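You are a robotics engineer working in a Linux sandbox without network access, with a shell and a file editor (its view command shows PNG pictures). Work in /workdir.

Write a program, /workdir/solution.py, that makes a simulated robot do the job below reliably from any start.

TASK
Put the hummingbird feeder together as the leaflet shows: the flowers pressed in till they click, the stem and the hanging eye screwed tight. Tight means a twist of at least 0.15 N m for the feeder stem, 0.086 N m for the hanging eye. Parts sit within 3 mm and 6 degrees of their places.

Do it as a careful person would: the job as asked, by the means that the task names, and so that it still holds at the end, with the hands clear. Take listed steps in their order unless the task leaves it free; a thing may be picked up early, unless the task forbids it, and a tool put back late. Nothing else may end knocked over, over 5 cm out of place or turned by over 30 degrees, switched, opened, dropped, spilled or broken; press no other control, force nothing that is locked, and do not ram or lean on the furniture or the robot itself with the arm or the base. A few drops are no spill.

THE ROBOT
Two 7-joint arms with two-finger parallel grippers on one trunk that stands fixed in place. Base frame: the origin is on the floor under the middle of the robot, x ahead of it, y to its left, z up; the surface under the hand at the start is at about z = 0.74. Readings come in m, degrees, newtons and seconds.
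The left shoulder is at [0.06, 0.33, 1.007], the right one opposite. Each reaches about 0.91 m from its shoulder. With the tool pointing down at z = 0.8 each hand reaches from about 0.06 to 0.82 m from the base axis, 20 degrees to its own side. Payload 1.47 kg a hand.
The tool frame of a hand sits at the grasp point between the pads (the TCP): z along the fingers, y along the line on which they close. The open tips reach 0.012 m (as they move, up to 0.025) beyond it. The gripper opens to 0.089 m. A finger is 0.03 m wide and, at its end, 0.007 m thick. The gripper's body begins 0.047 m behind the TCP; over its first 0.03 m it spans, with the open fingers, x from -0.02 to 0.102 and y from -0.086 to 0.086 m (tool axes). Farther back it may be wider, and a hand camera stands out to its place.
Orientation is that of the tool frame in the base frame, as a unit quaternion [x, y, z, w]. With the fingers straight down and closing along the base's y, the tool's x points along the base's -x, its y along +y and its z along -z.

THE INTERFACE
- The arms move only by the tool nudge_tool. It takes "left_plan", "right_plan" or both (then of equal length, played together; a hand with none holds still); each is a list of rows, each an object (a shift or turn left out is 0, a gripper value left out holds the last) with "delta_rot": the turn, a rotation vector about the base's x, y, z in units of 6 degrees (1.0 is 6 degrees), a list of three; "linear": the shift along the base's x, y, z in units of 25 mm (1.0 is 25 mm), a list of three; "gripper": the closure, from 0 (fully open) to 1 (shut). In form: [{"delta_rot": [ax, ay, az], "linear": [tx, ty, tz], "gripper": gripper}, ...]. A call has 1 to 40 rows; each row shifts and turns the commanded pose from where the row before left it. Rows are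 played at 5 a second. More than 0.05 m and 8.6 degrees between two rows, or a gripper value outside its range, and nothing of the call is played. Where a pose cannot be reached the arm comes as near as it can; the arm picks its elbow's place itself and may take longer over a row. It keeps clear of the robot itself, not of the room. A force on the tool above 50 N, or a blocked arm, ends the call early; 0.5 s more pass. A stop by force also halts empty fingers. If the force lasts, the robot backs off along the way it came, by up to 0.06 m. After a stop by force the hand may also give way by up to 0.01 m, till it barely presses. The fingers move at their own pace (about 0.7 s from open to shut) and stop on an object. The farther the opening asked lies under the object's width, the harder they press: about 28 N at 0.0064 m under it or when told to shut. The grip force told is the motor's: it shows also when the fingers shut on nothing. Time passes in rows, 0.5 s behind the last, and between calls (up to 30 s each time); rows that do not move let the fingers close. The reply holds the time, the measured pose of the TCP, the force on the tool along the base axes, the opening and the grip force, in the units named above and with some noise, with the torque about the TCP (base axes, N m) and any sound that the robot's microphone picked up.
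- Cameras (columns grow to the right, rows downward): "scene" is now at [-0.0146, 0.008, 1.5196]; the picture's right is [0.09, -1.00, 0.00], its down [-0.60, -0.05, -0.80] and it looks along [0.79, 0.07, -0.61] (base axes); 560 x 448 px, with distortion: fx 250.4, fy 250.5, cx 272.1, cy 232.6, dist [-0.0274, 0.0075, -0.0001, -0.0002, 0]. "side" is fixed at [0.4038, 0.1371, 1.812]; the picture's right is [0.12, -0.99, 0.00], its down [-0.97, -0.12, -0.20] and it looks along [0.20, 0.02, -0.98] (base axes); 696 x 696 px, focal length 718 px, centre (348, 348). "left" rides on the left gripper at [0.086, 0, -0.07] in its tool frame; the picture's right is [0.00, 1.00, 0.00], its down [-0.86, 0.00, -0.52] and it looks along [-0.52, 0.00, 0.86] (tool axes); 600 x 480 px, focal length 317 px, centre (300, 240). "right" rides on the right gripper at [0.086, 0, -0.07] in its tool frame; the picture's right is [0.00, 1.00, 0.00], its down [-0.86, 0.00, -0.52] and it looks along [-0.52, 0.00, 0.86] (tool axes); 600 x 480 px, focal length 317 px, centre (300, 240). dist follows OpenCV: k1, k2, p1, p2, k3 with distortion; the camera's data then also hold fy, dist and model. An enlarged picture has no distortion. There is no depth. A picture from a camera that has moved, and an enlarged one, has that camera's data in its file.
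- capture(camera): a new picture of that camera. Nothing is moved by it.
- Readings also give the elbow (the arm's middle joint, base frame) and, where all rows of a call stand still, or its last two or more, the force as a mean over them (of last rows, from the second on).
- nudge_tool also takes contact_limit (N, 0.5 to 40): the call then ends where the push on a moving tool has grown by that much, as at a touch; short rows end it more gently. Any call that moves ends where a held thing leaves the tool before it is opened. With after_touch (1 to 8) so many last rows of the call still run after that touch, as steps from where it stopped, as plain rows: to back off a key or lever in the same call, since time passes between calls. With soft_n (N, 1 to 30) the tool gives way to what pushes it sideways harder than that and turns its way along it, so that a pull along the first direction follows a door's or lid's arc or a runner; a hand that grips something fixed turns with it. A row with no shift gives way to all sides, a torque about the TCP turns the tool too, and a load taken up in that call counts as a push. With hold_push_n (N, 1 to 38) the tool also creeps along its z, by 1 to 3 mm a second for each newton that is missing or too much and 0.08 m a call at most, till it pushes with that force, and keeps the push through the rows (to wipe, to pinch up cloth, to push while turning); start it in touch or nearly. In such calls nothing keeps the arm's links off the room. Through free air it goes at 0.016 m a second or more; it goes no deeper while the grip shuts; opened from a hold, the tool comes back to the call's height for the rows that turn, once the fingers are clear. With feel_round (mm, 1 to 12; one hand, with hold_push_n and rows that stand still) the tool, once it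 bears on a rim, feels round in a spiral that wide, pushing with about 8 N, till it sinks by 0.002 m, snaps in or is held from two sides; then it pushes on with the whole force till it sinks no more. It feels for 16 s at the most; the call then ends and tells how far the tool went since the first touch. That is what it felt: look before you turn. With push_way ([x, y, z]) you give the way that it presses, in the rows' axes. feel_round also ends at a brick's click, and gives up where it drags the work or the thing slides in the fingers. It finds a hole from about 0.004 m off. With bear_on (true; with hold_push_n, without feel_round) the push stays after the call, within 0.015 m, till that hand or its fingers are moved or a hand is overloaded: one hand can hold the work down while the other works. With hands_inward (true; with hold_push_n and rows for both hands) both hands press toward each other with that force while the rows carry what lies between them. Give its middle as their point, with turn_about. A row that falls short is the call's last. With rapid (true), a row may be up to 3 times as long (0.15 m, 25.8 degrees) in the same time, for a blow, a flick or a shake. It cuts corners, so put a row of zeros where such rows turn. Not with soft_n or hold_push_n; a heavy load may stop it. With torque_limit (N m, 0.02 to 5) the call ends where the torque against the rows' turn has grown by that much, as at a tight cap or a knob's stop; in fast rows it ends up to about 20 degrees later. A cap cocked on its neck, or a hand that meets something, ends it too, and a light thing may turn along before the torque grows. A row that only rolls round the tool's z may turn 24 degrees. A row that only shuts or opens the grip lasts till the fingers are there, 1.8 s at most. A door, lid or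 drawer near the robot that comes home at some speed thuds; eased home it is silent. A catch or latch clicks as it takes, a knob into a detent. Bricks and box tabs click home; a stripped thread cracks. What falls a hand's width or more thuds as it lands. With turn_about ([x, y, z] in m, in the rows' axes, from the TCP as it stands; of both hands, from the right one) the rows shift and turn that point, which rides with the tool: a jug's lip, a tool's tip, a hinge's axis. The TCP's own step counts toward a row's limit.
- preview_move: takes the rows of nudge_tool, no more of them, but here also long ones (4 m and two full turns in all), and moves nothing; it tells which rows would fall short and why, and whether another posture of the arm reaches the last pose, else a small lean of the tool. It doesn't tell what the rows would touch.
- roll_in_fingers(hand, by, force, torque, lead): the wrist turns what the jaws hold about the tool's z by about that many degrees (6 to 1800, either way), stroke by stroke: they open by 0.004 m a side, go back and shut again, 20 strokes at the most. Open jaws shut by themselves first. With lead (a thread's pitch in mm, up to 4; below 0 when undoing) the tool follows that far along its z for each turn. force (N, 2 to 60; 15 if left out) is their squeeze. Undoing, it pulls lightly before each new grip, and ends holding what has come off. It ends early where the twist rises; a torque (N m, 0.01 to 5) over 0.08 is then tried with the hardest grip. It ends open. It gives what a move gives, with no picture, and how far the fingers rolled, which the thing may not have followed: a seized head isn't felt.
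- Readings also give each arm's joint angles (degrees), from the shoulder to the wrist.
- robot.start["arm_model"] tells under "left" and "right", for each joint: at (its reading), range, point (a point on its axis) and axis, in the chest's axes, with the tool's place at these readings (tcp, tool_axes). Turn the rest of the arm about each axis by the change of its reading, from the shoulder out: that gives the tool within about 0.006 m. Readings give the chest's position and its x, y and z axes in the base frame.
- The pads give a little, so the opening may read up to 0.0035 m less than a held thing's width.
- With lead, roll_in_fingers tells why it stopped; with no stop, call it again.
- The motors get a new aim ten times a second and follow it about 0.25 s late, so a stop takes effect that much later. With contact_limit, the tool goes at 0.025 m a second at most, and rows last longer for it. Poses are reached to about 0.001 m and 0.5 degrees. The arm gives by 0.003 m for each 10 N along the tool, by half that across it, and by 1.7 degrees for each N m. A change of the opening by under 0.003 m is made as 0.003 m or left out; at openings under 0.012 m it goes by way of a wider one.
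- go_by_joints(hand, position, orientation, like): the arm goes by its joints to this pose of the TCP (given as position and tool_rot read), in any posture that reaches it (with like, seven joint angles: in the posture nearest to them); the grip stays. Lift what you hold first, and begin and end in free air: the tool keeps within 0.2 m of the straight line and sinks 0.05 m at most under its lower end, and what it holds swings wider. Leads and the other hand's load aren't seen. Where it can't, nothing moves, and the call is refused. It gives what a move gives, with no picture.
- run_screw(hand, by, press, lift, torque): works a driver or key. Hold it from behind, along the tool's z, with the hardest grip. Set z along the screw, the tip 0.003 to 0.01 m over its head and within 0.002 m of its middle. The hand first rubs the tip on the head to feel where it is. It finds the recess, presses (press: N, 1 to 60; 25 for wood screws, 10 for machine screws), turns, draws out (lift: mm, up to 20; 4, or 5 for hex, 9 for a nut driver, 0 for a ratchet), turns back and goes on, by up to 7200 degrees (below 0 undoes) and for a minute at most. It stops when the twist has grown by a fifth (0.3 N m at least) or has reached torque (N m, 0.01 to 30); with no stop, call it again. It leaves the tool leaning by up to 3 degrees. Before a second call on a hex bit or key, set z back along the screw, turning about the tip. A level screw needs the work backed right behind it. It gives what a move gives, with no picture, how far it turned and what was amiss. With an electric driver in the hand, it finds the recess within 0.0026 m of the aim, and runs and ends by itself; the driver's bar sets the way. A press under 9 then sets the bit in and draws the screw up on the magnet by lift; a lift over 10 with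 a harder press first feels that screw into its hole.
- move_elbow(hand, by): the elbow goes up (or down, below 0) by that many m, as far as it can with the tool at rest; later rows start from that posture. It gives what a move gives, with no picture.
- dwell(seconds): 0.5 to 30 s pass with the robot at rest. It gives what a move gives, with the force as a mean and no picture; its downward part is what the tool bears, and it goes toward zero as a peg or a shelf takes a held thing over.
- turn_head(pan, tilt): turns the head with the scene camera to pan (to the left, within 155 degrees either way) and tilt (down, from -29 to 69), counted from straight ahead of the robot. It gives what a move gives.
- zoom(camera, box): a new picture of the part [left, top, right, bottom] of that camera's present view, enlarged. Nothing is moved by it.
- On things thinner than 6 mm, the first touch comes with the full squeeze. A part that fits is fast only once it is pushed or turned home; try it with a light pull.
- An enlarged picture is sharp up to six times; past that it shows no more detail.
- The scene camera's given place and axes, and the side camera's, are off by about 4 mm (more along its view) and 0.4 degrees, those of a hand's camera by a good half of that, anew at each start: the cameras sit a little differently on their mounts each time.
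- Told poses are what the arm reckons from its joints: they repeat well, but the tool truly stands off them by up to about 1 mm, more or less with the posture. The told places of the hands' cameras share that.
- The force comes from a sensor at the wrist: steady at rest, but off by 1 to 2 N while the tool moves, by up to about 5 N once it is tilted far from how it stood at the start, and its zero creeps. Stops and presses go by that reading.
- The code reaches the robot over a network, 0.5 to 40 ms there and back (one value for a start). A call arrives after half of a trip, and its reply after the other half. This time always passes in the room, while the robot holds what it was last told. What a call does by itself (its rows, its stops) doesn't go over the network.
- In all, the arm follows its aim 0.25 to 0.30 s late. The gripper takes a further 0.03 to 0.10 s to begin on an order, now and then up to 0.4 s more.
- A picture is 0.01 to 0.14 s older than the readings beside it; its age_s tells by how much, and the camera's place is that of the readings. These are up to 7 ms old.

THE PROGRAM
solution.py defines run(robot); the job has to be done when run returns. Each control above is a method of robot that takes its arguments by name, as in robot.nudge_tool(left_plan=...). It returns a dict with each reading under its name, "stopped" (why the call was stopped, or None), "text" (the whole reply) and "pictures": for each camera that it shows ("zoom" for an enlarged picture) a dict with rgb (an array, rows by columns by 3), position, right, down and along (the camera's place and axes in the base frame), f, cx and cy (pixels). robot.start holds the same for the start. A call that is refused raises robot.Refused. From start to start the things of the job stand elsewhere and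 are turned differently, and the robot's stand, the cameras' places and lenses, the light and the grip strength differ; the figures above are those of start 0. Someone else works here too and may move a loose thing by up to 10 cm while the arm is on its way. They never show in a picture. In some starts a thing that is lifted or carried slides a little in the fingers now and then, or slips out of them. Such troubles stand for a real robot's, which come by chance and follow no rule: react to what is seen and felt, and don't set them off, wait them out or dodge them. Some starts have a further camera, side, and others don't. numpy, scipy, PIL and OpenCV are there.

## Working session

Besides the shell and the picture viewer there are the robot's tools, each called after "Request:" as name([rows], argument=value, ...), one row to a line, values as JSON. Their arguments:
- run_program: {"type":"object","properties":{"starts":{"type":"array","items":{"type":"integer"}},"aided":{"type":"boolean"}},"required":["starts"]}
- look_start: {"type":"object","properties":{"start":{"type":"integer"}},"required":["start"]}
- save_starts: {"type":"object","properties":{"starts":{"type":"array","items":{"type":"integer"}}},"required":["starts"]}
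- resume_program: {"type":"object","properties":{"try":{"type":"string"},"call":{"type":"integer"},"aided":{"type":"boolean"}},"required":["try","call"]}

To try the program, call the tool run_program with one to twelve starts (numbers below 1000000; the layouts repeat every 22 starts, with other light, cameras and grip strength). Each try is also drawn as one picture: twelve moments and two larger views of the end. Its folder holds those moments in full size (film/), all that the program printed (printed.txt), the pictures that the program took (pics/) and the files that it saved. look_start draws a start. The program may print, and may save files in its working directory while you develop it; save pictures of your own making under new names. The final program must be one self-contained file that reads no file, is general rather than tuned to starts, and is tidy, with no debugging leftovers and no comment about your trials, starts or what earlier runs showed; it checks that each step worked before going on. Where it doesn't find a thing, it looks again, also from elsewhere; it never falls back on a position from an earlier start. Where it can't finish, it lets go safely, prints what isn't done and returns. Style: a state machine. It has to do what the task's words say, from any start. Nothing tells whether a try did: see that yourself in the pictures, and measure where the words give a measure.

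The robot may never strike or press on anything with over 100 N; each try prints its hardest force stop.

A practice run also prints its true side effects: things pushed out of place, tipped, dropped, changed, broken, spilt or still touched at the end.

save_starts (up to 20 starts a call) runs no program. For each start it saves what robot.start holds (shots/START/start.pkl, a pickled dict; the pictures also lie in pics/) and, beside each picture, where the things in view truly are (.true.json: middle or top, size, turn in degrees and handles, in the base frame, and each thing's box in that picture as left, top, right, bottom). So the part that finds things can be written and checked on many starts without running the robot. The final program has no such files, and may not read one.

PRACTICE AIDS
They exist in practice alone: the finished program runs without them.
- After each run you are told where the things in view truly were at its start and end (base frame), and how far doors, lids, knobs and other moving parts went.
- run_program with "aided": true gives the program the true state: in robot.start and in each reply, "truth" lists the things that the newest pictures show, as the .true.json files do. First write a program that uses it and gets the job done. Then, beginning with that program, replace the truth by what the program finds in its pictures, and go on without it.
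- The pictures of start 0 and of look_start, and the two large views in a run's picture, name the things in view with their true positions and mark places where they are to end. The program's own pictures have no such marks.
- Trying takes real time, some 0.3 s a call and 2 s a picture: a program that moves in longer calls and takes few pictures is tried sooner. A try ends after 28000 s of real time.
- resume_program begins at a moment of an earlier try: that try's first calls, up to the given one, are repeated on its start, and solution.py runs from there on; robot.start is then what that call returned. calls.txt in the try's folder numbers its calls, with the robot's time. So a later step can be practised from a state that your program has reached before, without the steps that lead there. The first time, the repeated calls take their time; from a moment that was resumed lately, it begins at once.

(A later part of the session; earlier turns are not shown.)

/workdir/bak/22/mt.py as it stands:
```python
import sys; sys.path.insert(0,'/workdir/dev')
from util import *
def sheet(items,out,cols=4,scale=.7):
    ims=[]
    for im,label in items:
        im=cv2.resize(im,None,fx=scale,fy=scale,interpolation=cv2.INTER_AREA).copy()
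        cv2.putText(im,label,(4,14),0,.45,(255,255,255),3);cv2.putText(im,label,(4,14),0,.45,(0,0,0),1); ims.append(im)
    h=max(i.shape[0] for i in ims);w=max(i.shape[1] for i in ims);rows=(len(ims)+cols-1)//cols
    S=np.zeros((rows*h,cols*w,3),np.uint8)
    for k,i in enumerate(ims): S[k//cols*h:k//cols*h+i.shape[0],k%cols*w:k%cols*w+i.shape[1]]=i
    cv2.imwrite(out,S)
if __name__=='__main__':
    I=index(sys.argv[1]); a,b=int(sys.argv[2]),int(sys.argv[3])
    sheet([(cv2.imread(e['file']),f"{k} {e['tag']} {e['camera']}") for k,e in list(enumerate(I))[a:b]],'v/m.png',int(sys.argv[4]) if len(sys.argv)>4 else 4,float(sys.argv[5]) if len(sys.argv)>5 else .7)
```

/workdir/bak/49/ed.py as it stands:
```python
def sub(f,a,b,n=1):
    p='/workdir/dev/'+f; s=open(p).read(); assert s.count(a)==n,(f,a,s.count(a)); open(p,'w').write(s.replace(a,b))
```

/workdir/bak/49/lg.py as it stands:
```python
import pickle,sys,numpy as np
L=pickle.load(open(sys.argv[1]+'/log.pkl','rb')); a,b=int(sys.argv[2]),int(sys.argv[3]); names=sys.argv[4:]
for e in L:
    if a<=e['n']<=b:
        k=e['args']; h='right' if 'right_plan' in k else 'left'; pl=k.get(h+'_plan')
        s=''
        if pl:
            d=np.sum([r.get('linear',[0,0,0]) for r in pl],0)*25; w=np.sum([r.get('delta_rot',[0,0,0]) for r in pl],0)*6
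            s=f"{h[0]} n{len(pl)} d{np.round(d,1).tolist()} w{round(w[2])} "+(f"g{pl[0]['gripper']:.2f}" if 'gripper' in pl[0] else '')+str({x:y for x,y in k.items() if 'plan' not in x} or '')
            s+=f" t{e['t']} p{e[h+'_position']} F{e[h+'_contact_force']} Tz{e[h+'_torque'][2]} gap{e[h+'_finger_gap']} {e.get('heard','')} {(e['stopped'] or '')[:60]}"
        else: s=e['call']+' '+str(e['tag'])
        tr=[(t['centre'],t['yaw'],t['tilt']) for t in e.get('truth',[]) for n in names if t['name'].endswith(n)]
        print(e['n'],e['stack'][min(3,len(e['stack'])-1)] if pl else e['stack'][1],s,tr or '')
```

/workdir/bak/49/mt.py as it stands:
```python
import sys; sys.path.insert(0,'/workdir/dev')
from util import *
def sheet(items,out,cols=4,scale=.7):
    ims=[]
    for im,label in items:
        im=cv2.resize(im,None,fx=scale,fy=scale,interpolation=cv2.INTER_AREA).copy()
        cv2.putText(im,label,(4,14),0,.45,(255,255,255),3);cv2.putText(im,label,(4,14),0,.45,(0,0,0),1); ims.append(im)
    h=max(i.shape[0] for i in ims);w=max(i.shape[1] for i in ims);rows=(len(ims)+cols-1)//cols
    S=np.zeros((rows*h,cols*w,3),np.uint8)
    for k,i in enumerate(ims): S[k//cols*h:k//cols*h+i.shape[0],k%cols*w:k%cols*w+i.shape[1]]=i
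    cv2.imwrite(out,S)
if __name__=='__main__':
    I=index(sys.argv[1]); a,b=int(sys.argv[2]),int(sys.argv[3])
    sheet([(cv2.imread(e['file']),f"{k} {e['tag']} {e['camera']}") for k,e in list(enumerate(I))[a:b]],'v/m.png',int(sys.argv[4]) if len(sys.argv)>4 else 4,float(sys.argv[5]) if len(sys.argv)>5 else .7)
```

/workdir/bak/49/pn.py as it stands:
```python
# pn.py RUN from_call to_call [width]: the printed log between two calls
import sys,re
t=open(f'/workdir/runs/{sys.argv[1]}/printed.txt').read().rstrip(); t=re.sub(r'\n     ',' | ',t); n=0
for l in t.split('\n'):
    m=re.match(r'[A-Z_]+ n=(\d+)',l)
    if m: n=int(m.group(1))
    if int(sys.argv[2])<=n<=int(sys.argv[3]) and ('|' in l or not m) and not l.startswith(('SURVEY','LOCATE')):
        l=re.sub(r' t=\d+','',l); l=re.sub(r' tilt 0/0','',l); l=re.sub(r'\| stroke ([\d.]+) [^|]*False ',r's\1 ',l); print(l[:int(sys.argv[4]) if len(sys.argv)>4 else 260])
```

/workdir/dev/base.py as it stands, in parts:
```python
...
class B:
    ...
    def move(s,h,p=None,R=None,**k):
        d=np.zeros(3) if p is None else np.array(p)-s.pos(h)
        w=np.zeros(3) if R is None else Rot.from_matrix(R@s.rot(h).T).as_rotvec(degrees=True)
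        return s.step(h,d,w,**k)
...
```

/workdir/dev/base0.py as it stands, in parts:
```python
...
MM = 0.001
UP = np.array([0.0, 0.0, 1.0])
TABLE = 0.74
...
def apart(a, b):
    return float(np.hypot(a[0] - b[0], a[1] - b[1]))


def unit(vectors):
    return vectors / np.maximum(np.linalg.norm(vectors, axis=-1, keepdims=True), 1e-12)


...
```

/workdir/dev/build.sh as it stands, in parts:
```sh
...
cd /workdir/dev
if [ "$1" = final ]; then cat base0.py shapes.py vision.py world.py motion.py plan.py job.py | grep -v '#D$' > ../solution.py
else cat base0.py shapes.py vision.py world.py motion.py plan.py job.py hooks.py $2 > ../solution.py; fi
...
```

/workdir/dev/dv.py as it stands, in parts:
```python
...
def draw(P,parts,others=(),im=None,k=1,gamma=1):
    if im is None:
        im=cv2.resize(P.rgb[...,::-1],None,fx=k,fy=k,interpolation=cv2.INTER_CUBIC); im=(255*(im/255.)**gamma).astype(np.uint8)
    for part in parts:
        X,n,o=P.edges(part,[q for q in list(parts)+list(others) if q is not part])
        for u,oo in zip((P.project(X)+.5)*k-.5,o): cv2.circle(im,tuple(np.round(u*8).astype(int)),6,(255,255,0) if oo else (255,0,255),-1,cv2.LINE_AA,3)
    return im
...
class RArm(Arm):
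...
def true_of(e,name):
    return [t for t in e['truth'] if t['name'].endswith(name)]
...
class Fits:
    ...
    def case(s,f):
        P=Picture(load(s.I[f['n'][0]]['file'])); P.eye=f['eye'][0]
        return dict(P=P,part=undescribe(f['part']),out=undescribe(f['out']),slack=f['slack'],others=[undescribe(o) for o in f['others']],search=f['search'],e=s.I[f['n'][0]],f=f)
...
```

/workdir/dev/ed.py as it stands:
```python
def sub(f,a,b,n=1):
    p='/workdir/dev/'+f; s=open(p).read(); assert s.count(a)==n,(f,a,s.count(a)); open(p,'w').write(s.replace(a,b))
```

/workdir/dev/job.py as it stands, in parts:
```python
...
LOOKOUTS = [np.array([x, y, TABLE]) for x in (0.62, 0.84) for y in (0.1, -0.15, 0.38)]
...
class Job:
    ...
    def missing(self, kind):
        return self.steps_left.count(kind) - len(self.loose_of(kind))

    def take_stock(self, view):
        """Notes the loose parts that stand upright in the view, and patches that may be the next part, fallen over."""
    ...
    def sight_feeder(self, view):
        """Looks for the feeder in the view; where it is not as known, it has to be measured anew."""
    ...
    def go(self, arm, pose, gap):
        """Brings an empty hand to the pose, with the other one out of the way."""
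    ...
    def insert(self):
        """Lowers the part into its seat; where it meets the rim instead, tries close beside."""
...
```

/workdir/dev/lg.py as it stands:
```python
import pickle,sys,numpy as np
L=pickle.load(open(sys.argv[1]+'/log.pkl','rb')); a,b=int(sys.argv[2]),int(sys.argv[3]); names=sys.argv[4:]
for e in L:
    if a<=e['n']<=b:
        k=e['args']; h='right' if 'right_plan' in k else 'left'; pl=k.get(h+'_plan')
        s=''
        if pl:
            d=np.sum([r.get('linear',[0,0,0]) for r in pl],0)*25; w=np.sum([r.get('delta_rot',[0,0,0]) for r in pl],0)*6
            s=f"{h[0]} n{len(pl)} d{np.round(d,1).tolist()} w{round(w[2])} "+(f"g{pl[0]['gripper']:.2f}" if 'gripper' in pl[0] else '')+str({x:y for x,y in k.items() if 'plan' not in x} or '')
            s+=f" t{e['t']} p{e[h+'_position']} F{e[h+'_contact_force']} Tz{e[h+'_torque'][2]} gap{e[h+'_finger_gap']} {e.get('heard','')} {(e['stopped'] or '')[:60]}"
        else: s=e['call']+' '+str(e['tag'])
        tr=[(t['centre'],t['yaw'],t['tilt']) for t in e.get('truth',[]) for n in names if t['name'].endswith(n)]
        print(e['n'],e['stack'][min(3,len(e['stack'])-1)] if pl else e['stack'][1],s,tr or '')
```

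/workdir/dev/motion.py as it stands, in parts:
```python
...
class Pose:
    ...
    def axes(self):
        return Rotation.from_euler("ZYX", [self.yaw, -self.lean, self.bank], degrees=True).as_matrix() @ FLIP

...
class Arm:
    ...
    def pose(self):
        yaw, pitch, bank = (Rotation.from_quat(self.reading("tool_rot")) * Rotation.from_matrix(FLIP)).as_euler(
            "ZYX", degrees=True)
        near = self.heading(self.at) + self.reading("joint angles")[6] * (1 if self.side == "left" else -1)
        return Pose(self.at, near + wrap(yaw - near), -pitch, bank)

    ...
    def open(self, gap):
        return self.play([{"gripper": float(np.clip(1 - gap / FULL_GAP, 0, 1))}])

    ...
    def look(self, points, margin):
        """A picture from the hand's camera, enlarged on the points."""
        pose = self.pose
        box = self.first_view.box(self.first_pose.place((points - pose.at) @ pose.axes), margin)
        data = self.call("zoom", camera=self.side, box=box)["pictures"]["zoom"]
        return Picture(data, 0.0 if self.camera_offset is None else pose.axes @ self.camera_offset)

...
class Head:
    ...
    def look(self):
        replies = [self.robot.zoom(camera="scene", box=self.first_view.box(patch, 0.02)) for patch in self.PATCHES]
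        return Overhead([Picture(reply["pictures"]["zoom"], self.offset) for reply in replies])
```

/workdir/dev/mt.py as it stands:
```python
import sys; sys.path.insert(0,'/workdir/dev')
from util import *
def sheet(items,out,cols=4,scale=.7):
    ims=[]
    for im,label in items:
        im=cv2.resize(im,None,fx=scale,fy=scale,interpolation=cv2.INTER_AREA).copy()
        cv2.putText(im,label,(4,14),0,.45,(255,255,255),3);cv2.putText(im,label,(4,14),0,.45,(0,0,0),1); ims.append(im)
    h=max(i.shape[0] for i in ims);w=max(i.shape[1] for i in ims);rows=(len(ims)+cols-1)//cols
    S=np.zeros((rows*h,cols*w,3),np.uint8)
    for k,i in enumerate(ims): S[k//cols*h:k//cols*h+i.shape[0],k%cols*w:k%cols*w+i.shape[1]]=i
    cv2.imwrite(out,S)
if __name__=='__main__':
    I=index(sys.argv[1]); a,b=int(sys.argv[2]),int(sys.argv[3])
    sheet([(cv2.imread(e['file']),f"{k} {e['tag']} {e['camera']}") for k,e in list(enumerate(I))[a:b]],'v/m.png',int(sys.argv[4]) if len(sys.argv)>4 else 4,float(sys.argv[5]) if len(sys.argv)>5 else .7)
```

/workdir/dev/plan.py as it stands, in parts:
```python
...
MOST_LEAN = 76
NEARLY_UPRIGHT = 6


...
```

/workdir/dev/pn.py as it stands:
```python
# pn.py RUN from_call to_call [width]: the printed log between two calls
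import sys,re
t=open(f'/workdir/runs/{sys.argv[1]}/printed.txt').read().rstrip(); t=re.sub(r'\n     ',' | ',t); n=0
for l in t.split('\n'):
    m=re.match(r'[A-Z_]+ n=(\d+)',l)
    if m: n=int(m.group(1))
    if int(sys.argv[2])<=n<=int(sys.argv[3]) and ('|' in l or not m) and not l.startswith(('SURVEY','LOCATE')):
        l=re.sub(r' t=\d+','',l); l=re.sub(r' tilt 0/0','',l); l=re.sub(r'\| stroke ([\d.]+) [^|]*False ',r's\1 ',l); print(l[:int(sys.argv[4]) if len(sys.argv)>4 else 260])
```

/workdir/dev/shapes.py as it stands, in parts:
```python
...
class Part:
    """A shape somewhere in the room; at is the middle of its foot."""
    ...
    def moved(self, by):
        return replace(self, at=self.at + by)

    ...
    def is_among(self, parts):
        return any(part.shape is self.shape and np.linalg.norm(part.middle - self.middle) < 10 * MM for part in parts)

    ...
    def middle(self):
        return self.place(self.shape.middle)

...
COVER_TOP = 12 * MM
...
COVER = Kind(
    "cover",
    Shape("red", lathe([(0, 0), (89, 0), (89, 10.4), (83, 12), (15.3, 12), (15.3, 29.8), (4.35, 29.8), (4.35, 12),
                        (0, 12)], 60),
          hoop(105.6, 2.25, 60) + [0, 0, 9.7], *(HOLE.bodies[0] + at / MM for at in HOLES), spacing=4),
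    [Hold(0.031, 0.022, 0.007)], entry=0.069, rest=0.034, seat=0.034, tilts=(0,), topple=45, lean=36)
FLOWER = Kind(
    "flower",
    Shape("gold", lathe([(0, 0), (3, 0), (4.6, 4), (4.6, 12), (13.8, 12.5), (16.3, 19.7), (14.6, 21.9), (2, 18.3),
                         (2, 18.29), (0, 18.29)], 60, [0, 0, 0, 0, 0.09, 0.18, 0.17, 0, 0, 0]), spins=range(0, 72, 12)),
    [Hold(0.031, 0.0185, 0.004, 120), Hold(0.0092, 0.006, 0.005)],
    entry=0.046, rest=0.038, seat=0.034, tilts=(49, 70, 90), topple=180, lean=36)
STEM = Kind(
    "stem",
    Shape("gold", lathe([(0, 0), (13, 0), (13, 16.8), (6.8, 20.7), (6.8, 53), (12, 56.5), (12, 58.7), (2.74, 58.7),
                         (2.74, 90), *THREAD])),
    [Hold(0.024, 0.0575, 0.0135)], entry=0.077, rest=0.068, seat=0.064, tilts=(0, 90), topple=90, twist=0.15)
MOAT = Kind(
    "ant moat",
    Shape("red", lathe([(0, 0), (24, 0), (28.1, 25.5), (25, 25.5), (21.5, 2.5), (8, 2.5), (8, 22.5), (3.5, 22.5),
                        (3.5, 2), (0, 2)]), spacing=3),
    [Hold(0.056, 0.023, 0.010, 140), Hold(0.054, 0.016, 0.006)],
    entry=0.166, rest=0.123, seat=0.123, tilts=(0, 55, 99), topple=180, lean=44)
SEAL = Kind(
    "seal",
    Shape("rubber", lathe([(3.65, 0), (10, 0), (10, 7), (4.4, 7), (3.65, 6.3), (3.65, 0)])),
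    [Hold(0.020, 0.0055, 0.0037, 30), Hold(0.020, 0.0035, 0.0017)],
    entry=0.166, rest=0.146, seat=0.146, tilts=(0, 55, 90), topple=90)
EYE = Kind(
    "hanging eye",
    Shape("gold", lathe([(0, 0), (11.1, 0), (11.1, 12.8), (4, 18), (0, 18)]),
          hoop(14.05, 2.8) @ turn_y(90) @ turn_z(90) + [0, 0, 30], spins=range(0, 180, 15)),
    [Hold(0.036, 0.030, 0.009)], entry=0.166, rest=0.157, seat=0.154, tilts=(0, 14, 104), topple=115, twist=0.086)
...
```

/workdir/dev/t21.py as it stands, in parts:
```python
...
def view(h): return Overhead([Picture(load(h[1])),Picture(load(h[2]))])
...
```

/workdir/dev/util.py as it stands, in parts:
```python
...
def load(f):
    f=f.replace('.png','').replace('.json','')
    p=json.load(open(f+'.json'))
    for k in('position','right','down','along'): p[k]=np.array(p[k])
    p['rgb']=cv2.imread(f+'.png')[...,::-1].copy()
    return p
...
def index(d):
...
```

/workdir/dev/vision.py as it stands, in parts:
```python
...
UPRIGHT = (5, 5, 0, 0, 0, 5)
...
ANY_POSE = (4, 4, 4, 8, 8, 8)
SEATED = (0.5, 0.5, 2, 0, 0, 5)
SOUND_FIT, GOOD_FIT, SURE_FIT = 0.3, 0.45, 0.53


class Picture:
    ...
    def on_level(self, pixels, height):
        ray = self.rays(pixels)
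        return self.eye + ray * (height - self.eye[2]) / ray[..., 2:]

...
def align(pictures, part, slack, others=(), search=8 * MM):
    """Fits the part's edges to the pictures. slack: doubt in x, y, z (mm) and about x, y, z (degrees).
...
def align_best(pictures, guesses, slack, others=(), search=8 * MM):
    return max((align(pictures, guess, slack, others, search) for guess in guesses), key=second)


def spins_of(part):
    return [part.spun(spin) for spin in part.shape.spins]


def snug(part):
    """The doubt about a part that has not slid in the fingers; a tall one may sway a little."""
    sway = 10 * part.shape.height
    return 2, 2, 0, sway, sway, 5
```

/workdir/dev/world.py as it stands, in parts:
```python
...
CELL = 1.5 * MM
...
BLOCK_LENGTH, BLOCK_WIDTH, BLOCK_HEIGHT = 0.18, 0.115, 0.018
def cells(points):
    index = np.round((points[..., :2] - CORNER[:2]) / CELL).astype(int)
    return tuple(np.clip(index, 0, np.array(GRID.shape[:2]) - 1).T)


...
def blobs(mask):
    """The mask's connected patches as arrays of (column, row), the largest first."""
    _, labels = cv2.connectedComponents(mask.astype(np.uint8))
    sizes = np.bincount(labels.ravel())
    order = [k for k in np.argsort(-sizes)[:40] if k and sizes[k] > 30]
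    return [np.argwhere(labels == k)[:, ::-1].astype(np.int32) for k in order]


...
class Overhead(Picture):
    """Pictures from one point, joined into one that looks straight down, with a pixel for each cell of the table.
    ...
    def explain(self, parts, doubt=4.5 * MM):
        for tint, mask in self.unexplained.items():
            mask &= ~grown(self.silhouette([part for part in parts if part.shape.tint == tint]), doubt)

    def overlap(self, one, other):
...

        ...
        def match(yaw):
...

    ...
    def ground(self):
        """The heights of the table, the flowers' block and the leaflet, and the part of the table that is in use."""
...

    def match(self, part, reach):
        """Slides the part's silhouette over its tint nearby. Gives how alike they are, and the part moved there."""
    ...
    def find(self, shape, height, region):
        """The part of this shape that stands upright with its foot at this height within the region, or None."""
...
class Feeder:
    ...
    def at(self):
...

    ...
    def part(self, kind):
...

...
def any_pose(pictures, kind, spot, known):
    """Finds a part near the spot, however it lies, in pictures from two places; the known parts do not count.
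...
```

View /workdir/v/m.png

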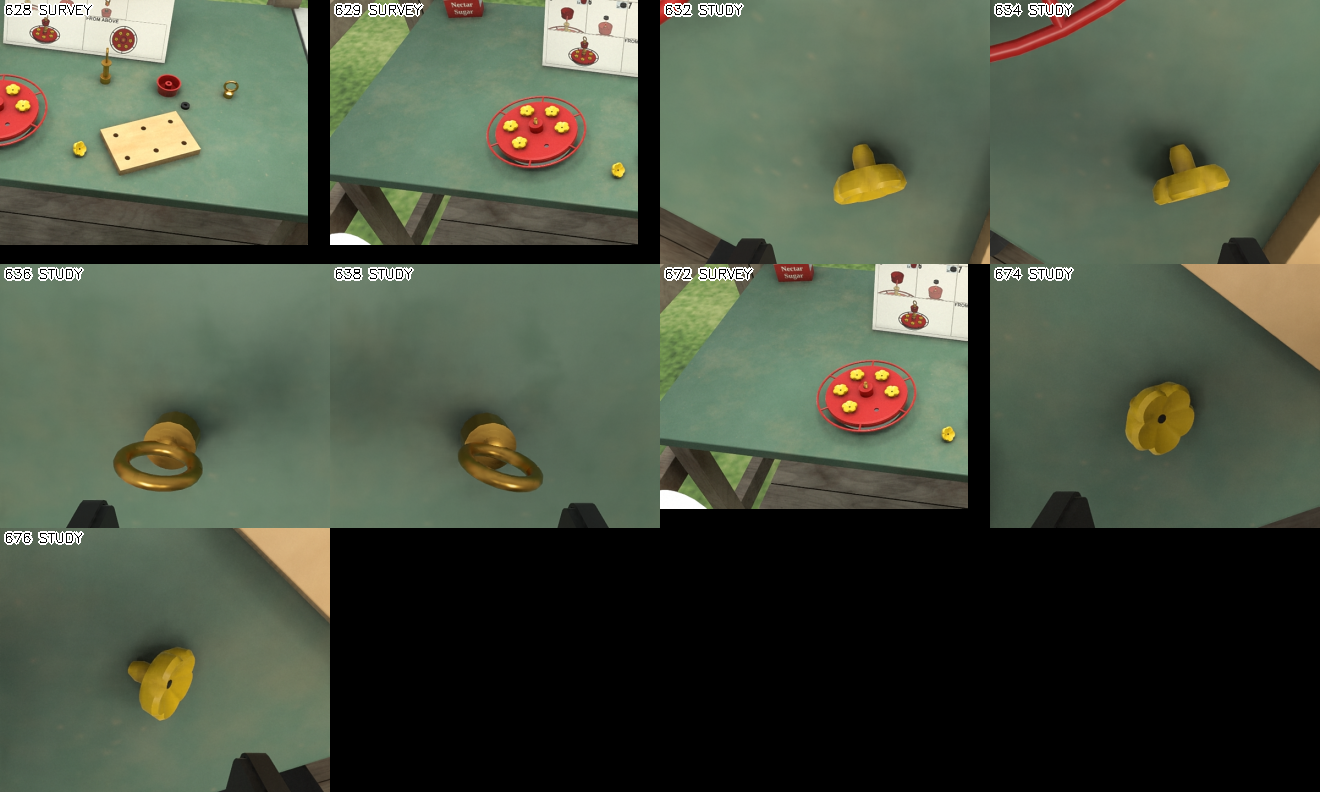

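```bash
cd /workdir; cat > dev/t29.py <<'E'
import sys; sys.path.insert(0,'/workdir/dev')
from dv import *
I=index('runs/050_start406'); S=[e for e in I if e['camera']=='scene']
for a,b in zip(S[::2],S[1::2]):
    if a['n'] in (584,585,586,628,666,671) or 700<a['n']<730:
        V=Overhead([Picture(load(a['file'])),Picture(load(b['file']))]); g,t=V.ground(); model=Part(EYE.shape,UP*TABLE); out=[]
        for blob in blobs(V.unexplained['gold']):
            guess=model.moved(V.on_level(blob.mean(axis=0),model.middle[2])-model.middle); reach=CELL*(np.ptp(blob,axis=0).max()/2+6)
            l,p=max((V.match(p,reach) for p in spins_of(guess)),key=first)
            if t[cells(p.at)] and l>.45 and p.at[1]<.15: out.append((round(l,2),np.round(p.at[:2],3).tolist()))
        print(a['n'],out)
E
python dev/t29.py; python dev/pn.py 050_start405 25 75 200; python dev/lg.py runs/050_start405 33 38 | cut -c1-230; python - <<'E'
import pickle
L=pickle.load(open('/workdir/runs/050_start405/log.pkl','rb'))
for e in L:
    if 34<=e['n']<=37 and e['call'] in('nudge_tool','preview_move'): print(e['n'],e['text'][:420].replace('\n',' | '),e.get('left_joint angles'))
E
```

```text
716 [(0.77, [0.8, 0.045]), (0.68, [0.791, -0.243]), (0.69, [0.58, 0.074])]
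722 [(0.77, [0.801, 0.045]), (0.68, [0.791, -0.243]), (0.7, [0.58, 0.075])]
AIM n=26 | DROP cover [0.7298 0.2594 0.8691] -0.235
Setback in AIM: test drop
CHOOSE n=34 | move cover left <[0.7688 0.2745 0.7796] y-4 l0> <[0.7400 0.3850 0.7796] y5 l0> False 0.000
Setback in APPROACH: the left hand fell short of its aim
CHOOSE n=43 | move cover left <[0.7896 0.2551 0.7815] y9 l8> <[0.7390 0.3830 0.7815] y65 l8> False 0.000
Setback in APPROACH: the left hand fell short of its aim
CHOOSE n=52 | move cover left <[0.7992 0.2351 0.7815] y8 l8> <[0.7387 0.3868 0.7815] y-55 l8> False 0.000
Setback in APPROACH: the left hand fell short of its aim
CHOOSE n=61 | move cover left <[0.8283 0.2110 0.7828] y-9 l16> <[0.7403 0.3811 0.7828] y95 l16> False 0.000
Setback in APPROACH: the left hand fell short of its aim
33 survey zoom SURVEY 
34 survey zoom SURVEY 
35 every row is in reach None
36 t: 57.7 | left_position: [0.3592, 0.6205, 0.9701] | left_tool_rot: [0.967, 0.255, 0.001, 0.002] | left_contact_force: [-0.4, 0.2, -0.2] | left_mean force: [-0.44, 0.1, -0.16] | left_torque: [-0.03, -0.07, 0.0] | left_finger_gap: 0.0448 | left_grip_force: 0.1 | left_joint angles: [-17.4, -11.0, -25.3, 127.1, -5.0, 63.0, -10.5] | left_elbow: [0.0441, 0.3491, 1.3041] | right_position: [0.4198, -0.4499, 0.9696] | right_tool_rot: [1.0, 0.002,  [-17.4, -11.0, -25.3, 127.1, -5.0, 63.0, -10.5]
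37 t: 62.5 | left_position: [0.7709, 0.2718, 0.8158] | left_tool_rot: [0.999, -0.038, 0.002, 0.002] | left_contact_force: [-0.3, -1.4, 6.8] | left_torque: [-0.23, 0.14, 0.01] | left_finger_gap: 0.0464 | left_grip_force: 2.0 | left_joint angles: [6.1, 64.2, -3.7, 42.8, 3.7, 73.0, -1.0] | left_elbow: [0.345, 0.3029, 1.0879] | right_position: [0.4197, -0.45, 0.9697] | right_tool_rot: [1.0, 0.002, 0.003, 0.0] | right_contact_force: [0.0, -0.1, - [6.1, 64.2, -3.7, 42.8, 3.7, 73.0, -1.0]Traceback (most recent call last):
  File "/workdir/dev/lg.py", line 10, in <module>
    s+=f" t{e['t']} p{e[h+'_position']} F{e[h+'_contact_force']} Tz{e[h+'_torque'][2]} gap{e[h+'_finger_gap']} {e.get('heard','')} {(e['stopped'] or '')[:60]}"
            ~^^^^^
KeyError: 't'
```

```bash
cd /workdir; cat > dev/t30.py <<'E'
# error of the approach and grip fits of tilted parts, by how flat the sight line is
import sys; sys.path.insert(0,'/workdir/dev')
from dv import *
import glob
from multiprocessing import Pool
def one(d):
    F=Fits(d); out=[]; last=None
    for f in F.F:
        if f['by']=='approach': last=f
        if f['by']=='grip' and last is not None and f['slack'][2]<1 and f['name']==last['name']:
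            a=F.case(last); last=None
            if a['part'].tilt<6 or a['part'].tilt>174: continue
            g=F.case(f); ts=true_of(g['e'],f['name'].split()[-1]); ta=true_of(a['e'],f['name'].split()[-1])
            if not ts or not ta: continue
            tg,ta=(min((np.array(t['centre']) for t in T),key=lambda c:apart(c,g['out'].middle)) for T in (ts,ta))
            ray=unit(g['out'].middle-g['P'].eye); h=unit(ray*[1,1,0]) if abs(ray[2])<.97 else ray; errs=[]
            for sl,z in ((5,0),(2,.5),(2,.9),(1.2,.9)):
                sw=10*a['part'].shape.height
                s,q=align([a['P']],a['part'],(5,5,0,0,0,5) if z==0 else (sl,sl,z,sw,sw,5),a['others'],12*MM)
                p=s.moved(g['part'].middle-a['out'].middle)
                o,q=align_best([g['P']],spins_of(p) if p.shape is FLOWER.shape else [p],(min(sl,2),min(sl,2),z,sw,sw,5),g['others'],5*MM)
                errs+=[(o.middle-tg)@h/MM,(o.middle-tg)[2]/MM,q]
            out.append((f['name'][-6:],round(-ray[2],2),round(a['part'].tilt),np.round([(a['part'].middle-ta)@h/MM,(a['part'].middle-ta)[2]/MM],1),np.round(errs,2),d[5:],f['n'][0]))
    return out
if __name__=='__main__':
    R=sorted(sum(Pool(8).map(one,sorted(glob.glob('runs/040*')+glob.glob('runs/050*'))),[]),key=lambda r:r[1]); pickle.dump(R,open('v/t30.pkl','wb'))
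    np.set_printoptions(precision=1,suppress=True,linewidth=200)
    for r in R:
        if r[1]<.62: print(r[0],r[1],r[2],r[3],' | '.join('%5.1f %4.1f %.2f'%tuple(e) for e in r[4].reshape(-1,3)),r[5][-3:],r[6])
    for lo,hi in ((-1,.35),(.35,.62),(.62,.85),(.85,1.1)):
        E=np.array([r[4] for r in R if lo<=r[1]<hi]); print(lo,hi,len(E),' | '.join('%.2f %.2f %.2f'%tuple(e) for e in np.sqrt((E**2).mean(0)).reshape(-1,3)))
E
nproc; time python dev/t30.py
```

```text
2
t moat -0.07 82 [-0.2 -0. ]   8.4  1.0 0.57 |   0.1  0.2 0.78 |  -0.0  0.2 0.80 |   0.1  0.2 0.80 306 682
t moat -0.07 82 [-0.6  0.1]   8.4  1.1 0.53 |  -0.4  0.2 0.79 |  -0.5  0.2 0.82 |  -0.6  0.2 0.82 306 728
t moat -0.07 82 [-0.1 -0.1]   7.8 -0.1 0.62 |  -0.6 -0.8 0.79 |  -0.7 -0.8 0.79 |  -0.6 -0.8 0.79 306 785
t moat -0.07 82 [-0.9  0.1]   4.4  0.1 0.79 |  -0.4 -0.4 0.80 |  -0.4 -0.4 0.80 |  -0.5 -0.4 0.80 306 827
flower 0.17 49 [-0.2 -1. ]   5.2 -0.9 0.72 |   0.6 -0.1 0.72 |  -0.2  0.1 0.72 |  -0.4  0.1 0.72 406 693
flower 0.18 49 [1.2 0.4]   6.7  0.4 0.66 |   1.4  1.4 0.70 |   0.4  1.6 0.69 |   0.7  1.6 0.69 406 776
ng eye 0.21 103 [0.1 1.1]   0.5 -8.8 0.10 |  -2.1 -7.5 0.10 |  -4.1 -6.9 0.14 |  -6.5 -6.2 0.15 t54 628
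ng eye 0.25 104 [0.2 0.2]   1.4 -9.8 0.12 |  -3.3 -9.6 0.07 |  -3.8 -9.5 0.09 |  -5.0 -8.7 0.06 t54 718
stem 0.25 90 [-0.3  0.8]  -4.7  0.8 0.59 |  -1.4 -0.1 0.59 |  -0.4 -0.3 0.60 |  -0.4 -0.3 0.60 403 503
flower 0.26 52 [-0.4  0.2]  -6.4  0.2 0.80 |  -4.2 -0.3 0.81 |  -3.5 -0.5 0.81 |  -2.7 -0.7 0.80 t33 200
ng eye 0.28 104 [0.2 0.2]  -7.3 -8.8 0.10 |  -5.6 -8.6 0.11 |  -7.2 -8.8 0.07 |  -6.8 -8.9 0.08 402 830
ng eye 0.29 102 [-0.5  0.4]   3.2  0.4 0.68 |   1.4  1.0 0.74 |   0.6  1.2 0.74 |   0.2  1.3 0.74 t36 907
flower 0.31 51 [-0.4  0.1]  -0.6  0.1 0.69 |  -0.9  0.2 0.68 |  -1.1  0.2 0.69 |  -1.1  0.2 0.68 403 331
ng eye 0.33 103 [-0.   1.3]  -7.8 -9.7 0.16 |  -8.7 -9.1 0.21 |  -9.3 -8.8 0.20 | -10.6 -8.4 0.19 t54 686
flower 0.41 49 [1.  1.9]  -4.1  1.9 0.70 |  -2.9  1.3 0.70 |  -2.1  1.0 0.70 |  -1.6  0.8 0.69 t28 320
flower 0.44 50 [-0.5 -1.2]   1.0 -1.2 0.75 |   0.4 -0.9 0.75 |  -0.1 -0.6 0.75 |   0.1 -0.7 0.74 320 369
flower 0.48 50 [-0.6 -1.1]  -0.3 -1.1 0.49 |  -0.8 -0.8 0.49 |  -1.3 -0.5 0.49 |  -1.1 -0.7 0.49 401 411
cover 0.53 16 [ 0.3 -1.6]   1.7 -1.6 0.68 |   0.7 -1.0 0.68 |  -0.2 -0.4 0.68 |  -0.1 -0.5 0.68 t32 67
flower 0.53 90 [ 0.5 -0.5]   0.8 -0.5 0.75 |   0.5 -0.3 0.74 |   0.1 -0.1 0.74 |   0.3 -0.2 0.74 t33 396
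flower 0.55 50 [-0.6  1. ]  -1.6  1.0 0.73 |  -1.6  1.0 0.73 |  -1.6  1.0 0.73 |  -1.7  1.1 0.73 t22 214
ng eye 0.59 103 [-1.4  0.3]   0.4 -6.7 0.15 |   0.3 -6.7 0.16 |   0.4 -6.8 0.16 |   0.5 -6.9 0.18 405 892
cover 0.6 15 [ 0.2 -0. ]   0.1 -0.0 0.72 |  -0.1  0.2 0.72 |  -0.4  0.4 0.72 |  -0.3  0.3 0.72 406 69
-1 0.35 14 5.87 5.00 0.57 | 3.25 4.71 0.63 | 3.64 4.63 0.64 | 4.12 4.40 0.64
0.35 0.62 8 1.74 2.61 0.65 | 1.25 2.51 0.65 | 1.07 2.46 0.65 | 0.94 2.52 0.65
0.62 0.85 14 0.62 1.06 0.67 | 0.50 0.93 0.67 | 0.36 0.78 0.67 | 0.35 0.75 0.67
0.85 1.1 64 1.68 1.65 0.68 | 1.62 1.60 0.68 | 1.55 1.54 0.68 | 1.55 1.53 0.68
real	0m47.904s
user	1m33.087s
sys	0m0.785s
```

```bash
cd /workdir; python - <<'E'
import sys; sys.path.insert(0,'dev')
from ed import sub
sub('vision.py','''    """The doubt about a part that has not slid in the fingers; a tall one may sway a little."""
    sway = 10 * part.shape.height
    return 2, 2, 0, sway, sway, 5
''','''    """The doubt about a part that has just been measured.

    A tall one may sway a little. One that lies may be seen from so low that its height does not tell its distance.
    """
    sway = 10 * part.shape.height
    return 2, 2, 0.9 * (part.tilt > NEARLY_UPRIGHT), sway, sway, 5
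''')
sub('plan.py','''NEARLY_UPRIGHT = 6
''','')
sub('vision.py','''SOUND_FIT, GOOD_FIT, SURE_FIT = 0.3, 0.45, 0.53
''','''SOUND_FIT, GOOD_FIT, SURE_FIT = 0.3, 0.45, 0.53
NEARLY_UPRIGHT = 6
''')
E
grep -n "def approach" -A22 dev/job.py; grep -n "def take_stock" -A24 dev/job.py; grep -n "def survey" -A16 dev/job.py; grep -n "    def find" -A16 dev/world.py
```

```text
372:    def approach(self):
373-        move, part, kind = self.move, self.move.part, self.move.kind
374-        self.go(move.arm, move.hover, move.hold.gap)
375-        self.suspect = part.middle
376-        picture = move.arm.look(part.corners, 14 * MM)
377-        guesses = spins_of(part) if part.tilt < NEARLY_UPRIGHT else [part]
378-        seen, support = align_best([picture], guesses, UPRIGHT, [move.arm.fingers], 12 * MM)
379-        note('look', (seen.middle - part.middle) / MM, support, versus(seen, kind.name))  #D
380-        if support < (SOUND_FIT if self.studied else SURE_FIT):
381-            raise Setback(f"the {kind.name} is not as it was seen")
382-        self.loose[self.loose.index(part)] = move.part = seen
383-        turned = kind is EYE and abs(seen.axes[:, 0] @ part.axes[:, 1]) > 0.07
384-        move.grip = move.grip.moved(seen.middle - part.middle)
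385-        if turned or apart(seen.middle, part.middle) > 6 * MM or move.arm.spare_reach(move.hover) < -2 * MM:
386-            return State.CHOOSE
387-        return State.GRIP
388-
389-    def grip(self):
390-        move, arm, kind = self.move, self.move.arm, self.move.kind
391-        self.close_on(move)
392-        pose, fingers = arm.pose, [arm.fingers]
393-        off_centre = pose.axes[:, 1] @ (move.part.place(UP * move.hold.height) - pose.at)
394-        part = expected = move.part.moved(-off_centre * pose.axes[:, 1])
98:    def take_stock(self, view):
99-        """Notes the loose parts that stand upright in the view, and patches that may be the next part, fallen over."""
100-        view.explain(self.things, 7.5 * MM)
101-        on_block = np.abs(self.ground - TABLE - BLOCK_HEIGHT) < MM
102-        for kind in (COVER, MOAT, FLOWER, STEM, EYE, SEAL):
103-            height, region = (TABLE + BLOCK_HEIGHT - COVER_TOP, on_block) if kind is FLOWER else (TABLE, self.table)
104-            for _ in range(self.missing(kind)):
105-                part = view.find(kind.shape, height, region)
106-                if part and not (kind is self.kind and view.overlap(part.middle, self.suspect)):
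107-                    self.loose.append(part)
108-        if self.steps_left:
109-            shape, relief = self.kind.shape, self.relief()
110-            least = 0.2 * np.prod(np.sort(np.ptp(shape.corners, axis=0))[:2]) / CELL ** 2
111-            spots = [relief.meets(view, blob.mean(axis=0), 12 * MM) for blob in blobs(view.unexplained[shape.tint])
112-                     if len(blob) > least]
113-            self.strays += [spot for spot in spots if grown(self.table, -15 * MM)[cells(spot)]][:4]
114-        note('stock', len(self.loose), min([getattr(p, 'likeness', 1) for p in self.loose] + [1.0]), self.strays)  #D
115-
116-    def sight_feeder(self, view):
117-        """Looks for the feeder in the view; where it is not as known, it has to be measured anew."""
118-        if self.feeder and self.feeder.fitted:
119-            seen = view.find(COVER.shape, TABLE + COVER.seat, self.table)
120-        else:
121-            seen = view.find(CONE, TABLE, self.table)
122-        if seen and not self.feeder:
241:    def survey(self):
242-        self.move = self.hindered = None
243-        self.park()
244-        view = self.head.look()
245-        self.ground, self.table = view.ground()
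246-        self.loose, self.lookouts, self.studied = [], list(LOOKOUTS), False
247-        self.strays = [] if self.suspect is None else [self.suspect]
248-        self.sighted = self.sight_feeder(view)
249-        self.take_stock(view)
250-        return State.CHOOSE
251-
252-    def choose(self):
253-        if not self.steps_left:
254-            return State.DONE
255-        if not self.feeder:
256-            return State.SEARCH
257-        kind, feeder, parts = self.kind, self.feeder, self.loose_of(self.kind)
131:    def find(self, shape, height, region):
132-        """The part of this shape that stands upright with its foot at this height within the region, or None."""
133-        model, matches = Part(shape, UP * height), []
134-        for blob in blobs(self.unexplained[shape.tint]):
135-            guess = model.moved(self.on_level(blob.mean(axis=0), model.middle[2]) - model.middle)
136-            reach = CELL * (np.ptp(blob, axis=0).max() / 2 + 6)
137-            matches += [self.match(part, reach) for part in (spins_of(guess) if shape is EYE.shape else [guess])]
138-        likeness, part = max((entry for entry in matches if region[cells(entry[1].at)]), key=first, default=(0, None))
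139-        if likeness < 0.55:
140-            return None
141-        self.explain([part])
142-        part.likeness = likeness  #D
143-        return part
144-
145-
146-class Relief:
147-    """The height of whatever stands on each cell of the table."""
```

```bash
cd /workdir; python - <<'E'
import sys; sys.path.insert(0,'dev')
from ed import sub
sub('job.py','''        self.go(move.arm, move.hover, move.hold.gap)
        self.suspect = part.middle
        picture = move.arm.look(part.corners, 14 * MM)
        guesses = spins_of(part) if part.tilt < NEARLY_UPRIGHT else [part]
        seen, support = align_best([picture], guesses, UPRIGHT, [move.arm.fingers], 12 * MM)
''','''        self.suspect = part.middle
        self.go(move.arm, move.hover, move.hold.gap)
        picture = move.arm.look(part.corners, 14 * MM)
        guesses, slack = (spins_of(part), UPRIGHT) if part.tilt < NEARLY_UPRIGHT else ([part], snug(part))
        seen, support = align_best([picture], guesses, slack, [move.arm.fingers], 12 * MM)
''')
sub('job.py','''    def take_stock(self, view):
        """Notes the loose parts that stand upright in the view, and patches that may be the next part, fallen over."""
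        view.explain(self.things, 7.5 * MM)
        on_block = np.abs(self.ground - TABLE - BLOCK_HEIGHT) < MM
        for kind in (COVER, MOAT, FLOWER, STEM, EYE, SEAL):
            height, region = (TABLE + BLOCK_HEIGHT - COVER_TOP, on_block) if kind is FLOWER else (TABLE, self.table)
            for _ in range(self.missing(kind)):
                part = view.find(kind.shape, height, region)
                if part and not (kind is self.kind and view.overlap(part.middle, self.suspect)):
                    self.loose.append(part)
''','''    def take_stock(self, view, before=()):
        """Notes the loose parts that stand upright in the view, and patches that may be the next part, fallen over.

        Parts that stand where they stood before are taken first, so that a fallen lookalike is not mistaken for them.
        """
        view.explain(self.things, 7.5 * MM)
        on_block = np.abs(self.ground - TABLE - BLOCK_HEIGHT) < MM
        wanted = [kind for kind in (COVER, MOAT, FLOWER, STEM, EYE, SEAL) for _ in range(self.missing(kind))]
        for among, kind in product((before, None), tuple(wanted)):
            height, region = (TABLE + BLOCK_HEIGHT - COVER_TOP, on_block) if kind is FLOWER else (TABLE, self.table)
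            part = kind in wanted and view.find(kind.shape, height, region, among)
            if part:
                wanted.remove(kind)
                if not (kind is self.kind and view.overlap(part.middle, self.suspect)):
                    self.loose.append(part)
''')
sub('job.py','''        self.loose, self.lookouts, self.studied = [], list(LOOKOUTS), False
''','''        before, self.loose, self.lookouts, self.studied = self.loose, [], list(LOOKOUTS), False
''')
sub('job.py','''        self.sighted = self.sight_feeder(view)
        self.take_stock(view)
''','''        self.sighted = self.sight_feeder(view)
        self.take_stock(view, before)
''')
sub('world.py','''    def find(self, shape, height, region):
        """The part of this shape that stands upright with its foot at this height within the region, or None."""
''','''    def find(self, shape, height, region, among=None):
        """The part of this shape that stands upright with its foot at this height within the region, or None.

        Given a list of parts, it has to be among them.
        """
''')
sub('world.py','''        likeness, part = max((entry for entry in matches if region[cells(entry[1].at)]), key=first, default=(0, None))
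''','''        likeness, part = max(((likeness, part) for likeness, part in matches if region[cells(part.at)]
                              and (among is None or part.is_among(among))), key=first, default=(0, None))
''')
E
cat dev/t24.py; cat dev/x3.py
```

```text
# survey under more gain: block error and parts found
import sys; sys.path.insert(0,'/workdir/dev')
from t21 import *
from t22 import truth
from multiprocessing import Pool
lay={s%22:truth(s) for s in range(200,222)}
def gained(f,target):
    p=load(f); top=np.percentile(p['rgb'].max(2),99.9); p['rgb']=np.minimum(p['rgb']*target,max(top,235) if target>1 else 255).astype(np.uint8); return Picture(p)
def vw(h,level):
    V=view(h); g=(V.redness<-.02)&(np.abs(V.yellowness-.07)<.08)&(V.light>150); k=level/np.median(V.light[g]) if level else 1
    return Overhead([gained(h[1],k),gained(h[2],k)])
def stock(V):
    g,t=V.ground(); on=np.abs(g-TABLE-BLOCK_HEIGHT)<MM; o=''; low=1
    o+='b' if V.find(CONE,TABLE,t) else '-'
    for kind,c in ((COVER,'c'),(MOAT,'m'),*[(FLOWER,'f')]*6,(STEM,'s'),(EYE,'e'),(SEAL,'r')):
        p=V.find(kind.shape,*((TABLE+BLOCK_HEIGHT-COVER_TOP,on) if kind is FLOWER else (TABLE,t))); o+=c if p else '-'
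    return o
def one(a):
    d,level=a; s=int(d.split('start')[1]); H=heads(d); b=[t for t in lay[s%22] if 'block' in t['name']]
    loc=(GRID-b[0]['centre'])@turn_z(b[0]['yaw']) if b else None; ious=[]
    try:
        for h in (H[0],H[len(H)//2],H[-1]):
            g,t=vw(h,level).ground(); on=np.abs(g-TABLE-BLOCK_HEIGHT)<MM
            true=(np.abs(loc[...,0])<.09)&(np.abs(loc[...,1])<.0575); ious.append((on&true).sum()/(on|true).sum())
        return s,level,min(ious),stock(vw(H[0],level)),t.sum()*CELL**2
    except Setback as e: return s,level,0,str(e),0
if __name__=='__main__':
    D={int(d.split('start')[1]):d for d in sorted(glob.glob('runs/04[02]*')+sum((glob.glob('runs/'+a+'*') for a in sys.argv[2:]),[])) if len(heads(d))>4}
    for level in map(int,sys.argv[1].split(',')):
        R=Pool(8).map(one,[(d,level) for d in D.values()])
        print(level,'iou',np.percentile([r[2] for r in R],[0,10,50]),'table',np.percentile([r[4] for r in R],[0,50,100]),' '.join(f'{r[0]}:{r[2]:.2f}:{r[3]}' for r in R if r[2]<.7 or '-' in r[3]))

_cf=Job.count_fitted
def cf(j,seat):
    _cf(j,seat); raise SystemExit
Job.count_fitted=cf
```

```bash
cd /workdir; python dev/pn.py 050_start405 665 745 190; python - <<'E'
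import sys; sys.path.insert(0,'dev')
from dv import *
d='runs/050_start405'; I=index(d)
sel=[e for e in I if 672<e['n']<735 and e['camera']!='scene']
sheet([(cv2.imread(e['file']),f"{e['n']} {e['tag']}") for e in sel][:16],'v/m.png',4,.5)
E
```

```text
STUDY n=677 | study [0.5869 -0.0798 0.7435] 0.394 ([0.5784 -0.0792 0.7599] 2.5 -135.9 vs[0.4 0.8 1.5 tilt 2/0])
STUDY n=682 | study [0.5060 -0.2969 0.7520] 0.081 ([0.5071 -0.3133 0.7838] 52.6 138.3 vs[-73.0 -231.5 17.9 tilt 53/0])
SEARCH n=686 | stock 2 0.760 ([0.6498 0.2064 0.9000] [0.7094 0.2572 0.7840] [0.5008 -0.1538 0.7520] [0.5439 -0.1383 0.7700])
Setback in NUDGE: there is no way to take the seal
STUDY n=697 | study [0.5610 -0.0920 0.7435] 0.298 ([0.5756 -0.0778 0.7643] 139.0 -63.7 vs[-1.3 0.1 -5.6 tilt 139/0])
STUDY n=701 | study [0.5075 -0.2961 0.7520] 0.382 ([0.4760 -0.3221 0.7697] 52.1 179.8 vs[-104.8 -242.1 3.9 tilt 52/0])
SEARCH n=705 | stock 1 0.877 ([0.6439 0.1776 0.8980] [0.6398 0.0212 0.7600])
STUDY n=708 | study [0.6439 0.1776 0.8980] 0.000 None
STUDY n=712 | study [0.6398 0.0212 0.7600] 0.089 ([0.6709 -0.0241 0.7521] 52.2 -78.4 vs[93.4 53.2 -13.8 tilt 52/0])
SEARCH n=716 | stock 2 0.772 ([0.5233 -0.0399 0.7520] [0.7731 -0.3456 0.7520])
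Setback in NUDGE: there is no way to take the seal
STUDY n=727 | study [0.5720 -0.0823 0.7435] 0.657 ([0.5783 -0.0805 0.7589] 0.634 138.0 vs[0.3 -0.5 0.8 tilt 1/0]) | grounded vs[-0.2 -0.2 0.0]
CHOOSE n=731 | move seal right <[0.5778 -0.0802 0.7850] y-34 l0> <[0.5300 0.0250 0.7670] y-23 l-0> False 0.000
APPROACH n=734 | look [-0.23 -0.05 0.00] 0.812 vs[-0.4 -0.2 0.0]
GRIP n=737 | gap 0.018 [9.70] [0.00 -0.70 0.00] | gripped [-0.60 0.21 26.80] 0.667 vs[-0.8 0.2 -0.0] | bias [1.70 -0.04 -1.90]
SET_DOWN n=741 | held [-0.07 0.16 -0.00] 0.657 | held is vs[-1.1 0.0 -0.2 tilt 0/1] | set down [-0.14 0.62 -0.10]
```

View /workdir/v/m.png

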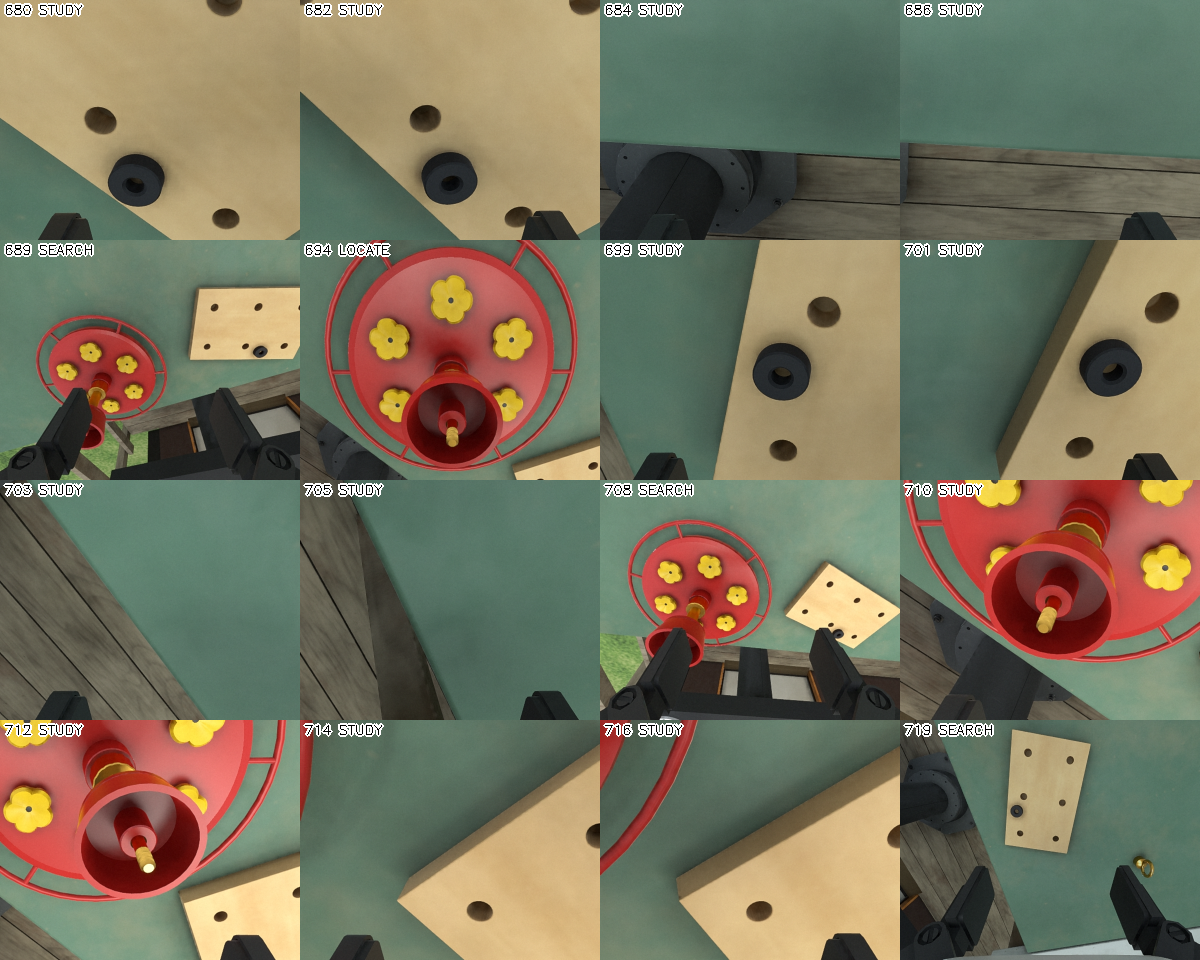

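```bash
cd /workdir; cat > dev/t31.py <<'E'
import sys; sys.path.insert(0,'/workdir/dev')
from dv import *
d='runs/050_start405'; I={e['n']:e for e in index(d)}; st,S=pickle.load(open(d+'/snaps.pkl','rb')); cams=S[max(S)]['cams']
def P(n):
    e=I[n]; a=RArm(e); return Picture(load(e['file']),a.pose.axes@cams[e['camera']=='right'])
print(cams)
for ns,spot in (((680,682),[.5869,-.0798,.7435]),((699,701),[.561,-.092,.7435])):
    pics=[P(n) for n in ns]; part,q=any_pose(pics,SEAL,np.array(spot),[]); print(I[ns[0]]['camera'],q,part.at*1e3,part.tilt)
    for k in range(4):
        part,q=align(pics,part,ANY_POSE,[],2*MM); print('  ',round(q,2),part.at*1e3,round(part.tilt,1),[round(align([p],part,ANY_POSE,[],2*MM)[1],2) for p in pics])
    t=Part(SEAL.shape,np.array([.578,-.08,.758])); part,q=align(pics,t,ANY_POSE,[],2*MM); print('  from truth',q,part.at*1e3,part.tilt)
    sheet([(draw(p,[part],k=1,gamma=.6)[200:480,150:450],'') for p in pics],f'v/m{ns[0]}.png',2,1.6)
E
python dev/t31.py
```

```text
[array([ 0., -0., -0.]), array([ 0., -0., -0.])]
right 0.39408866995073893 [578.41 -79.22 759.93] 2.4791429651467767
   0.39 [578.43 -79.19 759.96] 2.6 [0.86, 0.95]
   0.39 [578.43 -79.19 759.96] 2.6 [0.86, 0.93]
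   0.39 [578.43 -79.19 759.96] 2.6 [0.86, 0.93]
   0.38 [578.43 -79.19 759.96] 2.6 [0.85, 0.95]
  from truth 0.3694581280788177 [578.4  -79.22 759.93] 2.4824957235533085
right 0.2935323383084577 [576.19 -81.   758.3 ] 23.478131351444574
   0.28 [576.16 -81.01 758.34] 23.9 [0.62, 0.54]
   0.28 [576.16 -81.01 758.34] 23.9 [0.62, 0.49]
   0.28 [576.16 -81.01 758.34] 23.9 [0.62, 0.49]
   0.28 [576.16 -81.02 758.34] 23.9 [0.63, 0.51]
  from truth 0.2561576354679803 [576.61 -79.58 758.44] 2.805781716975906
```

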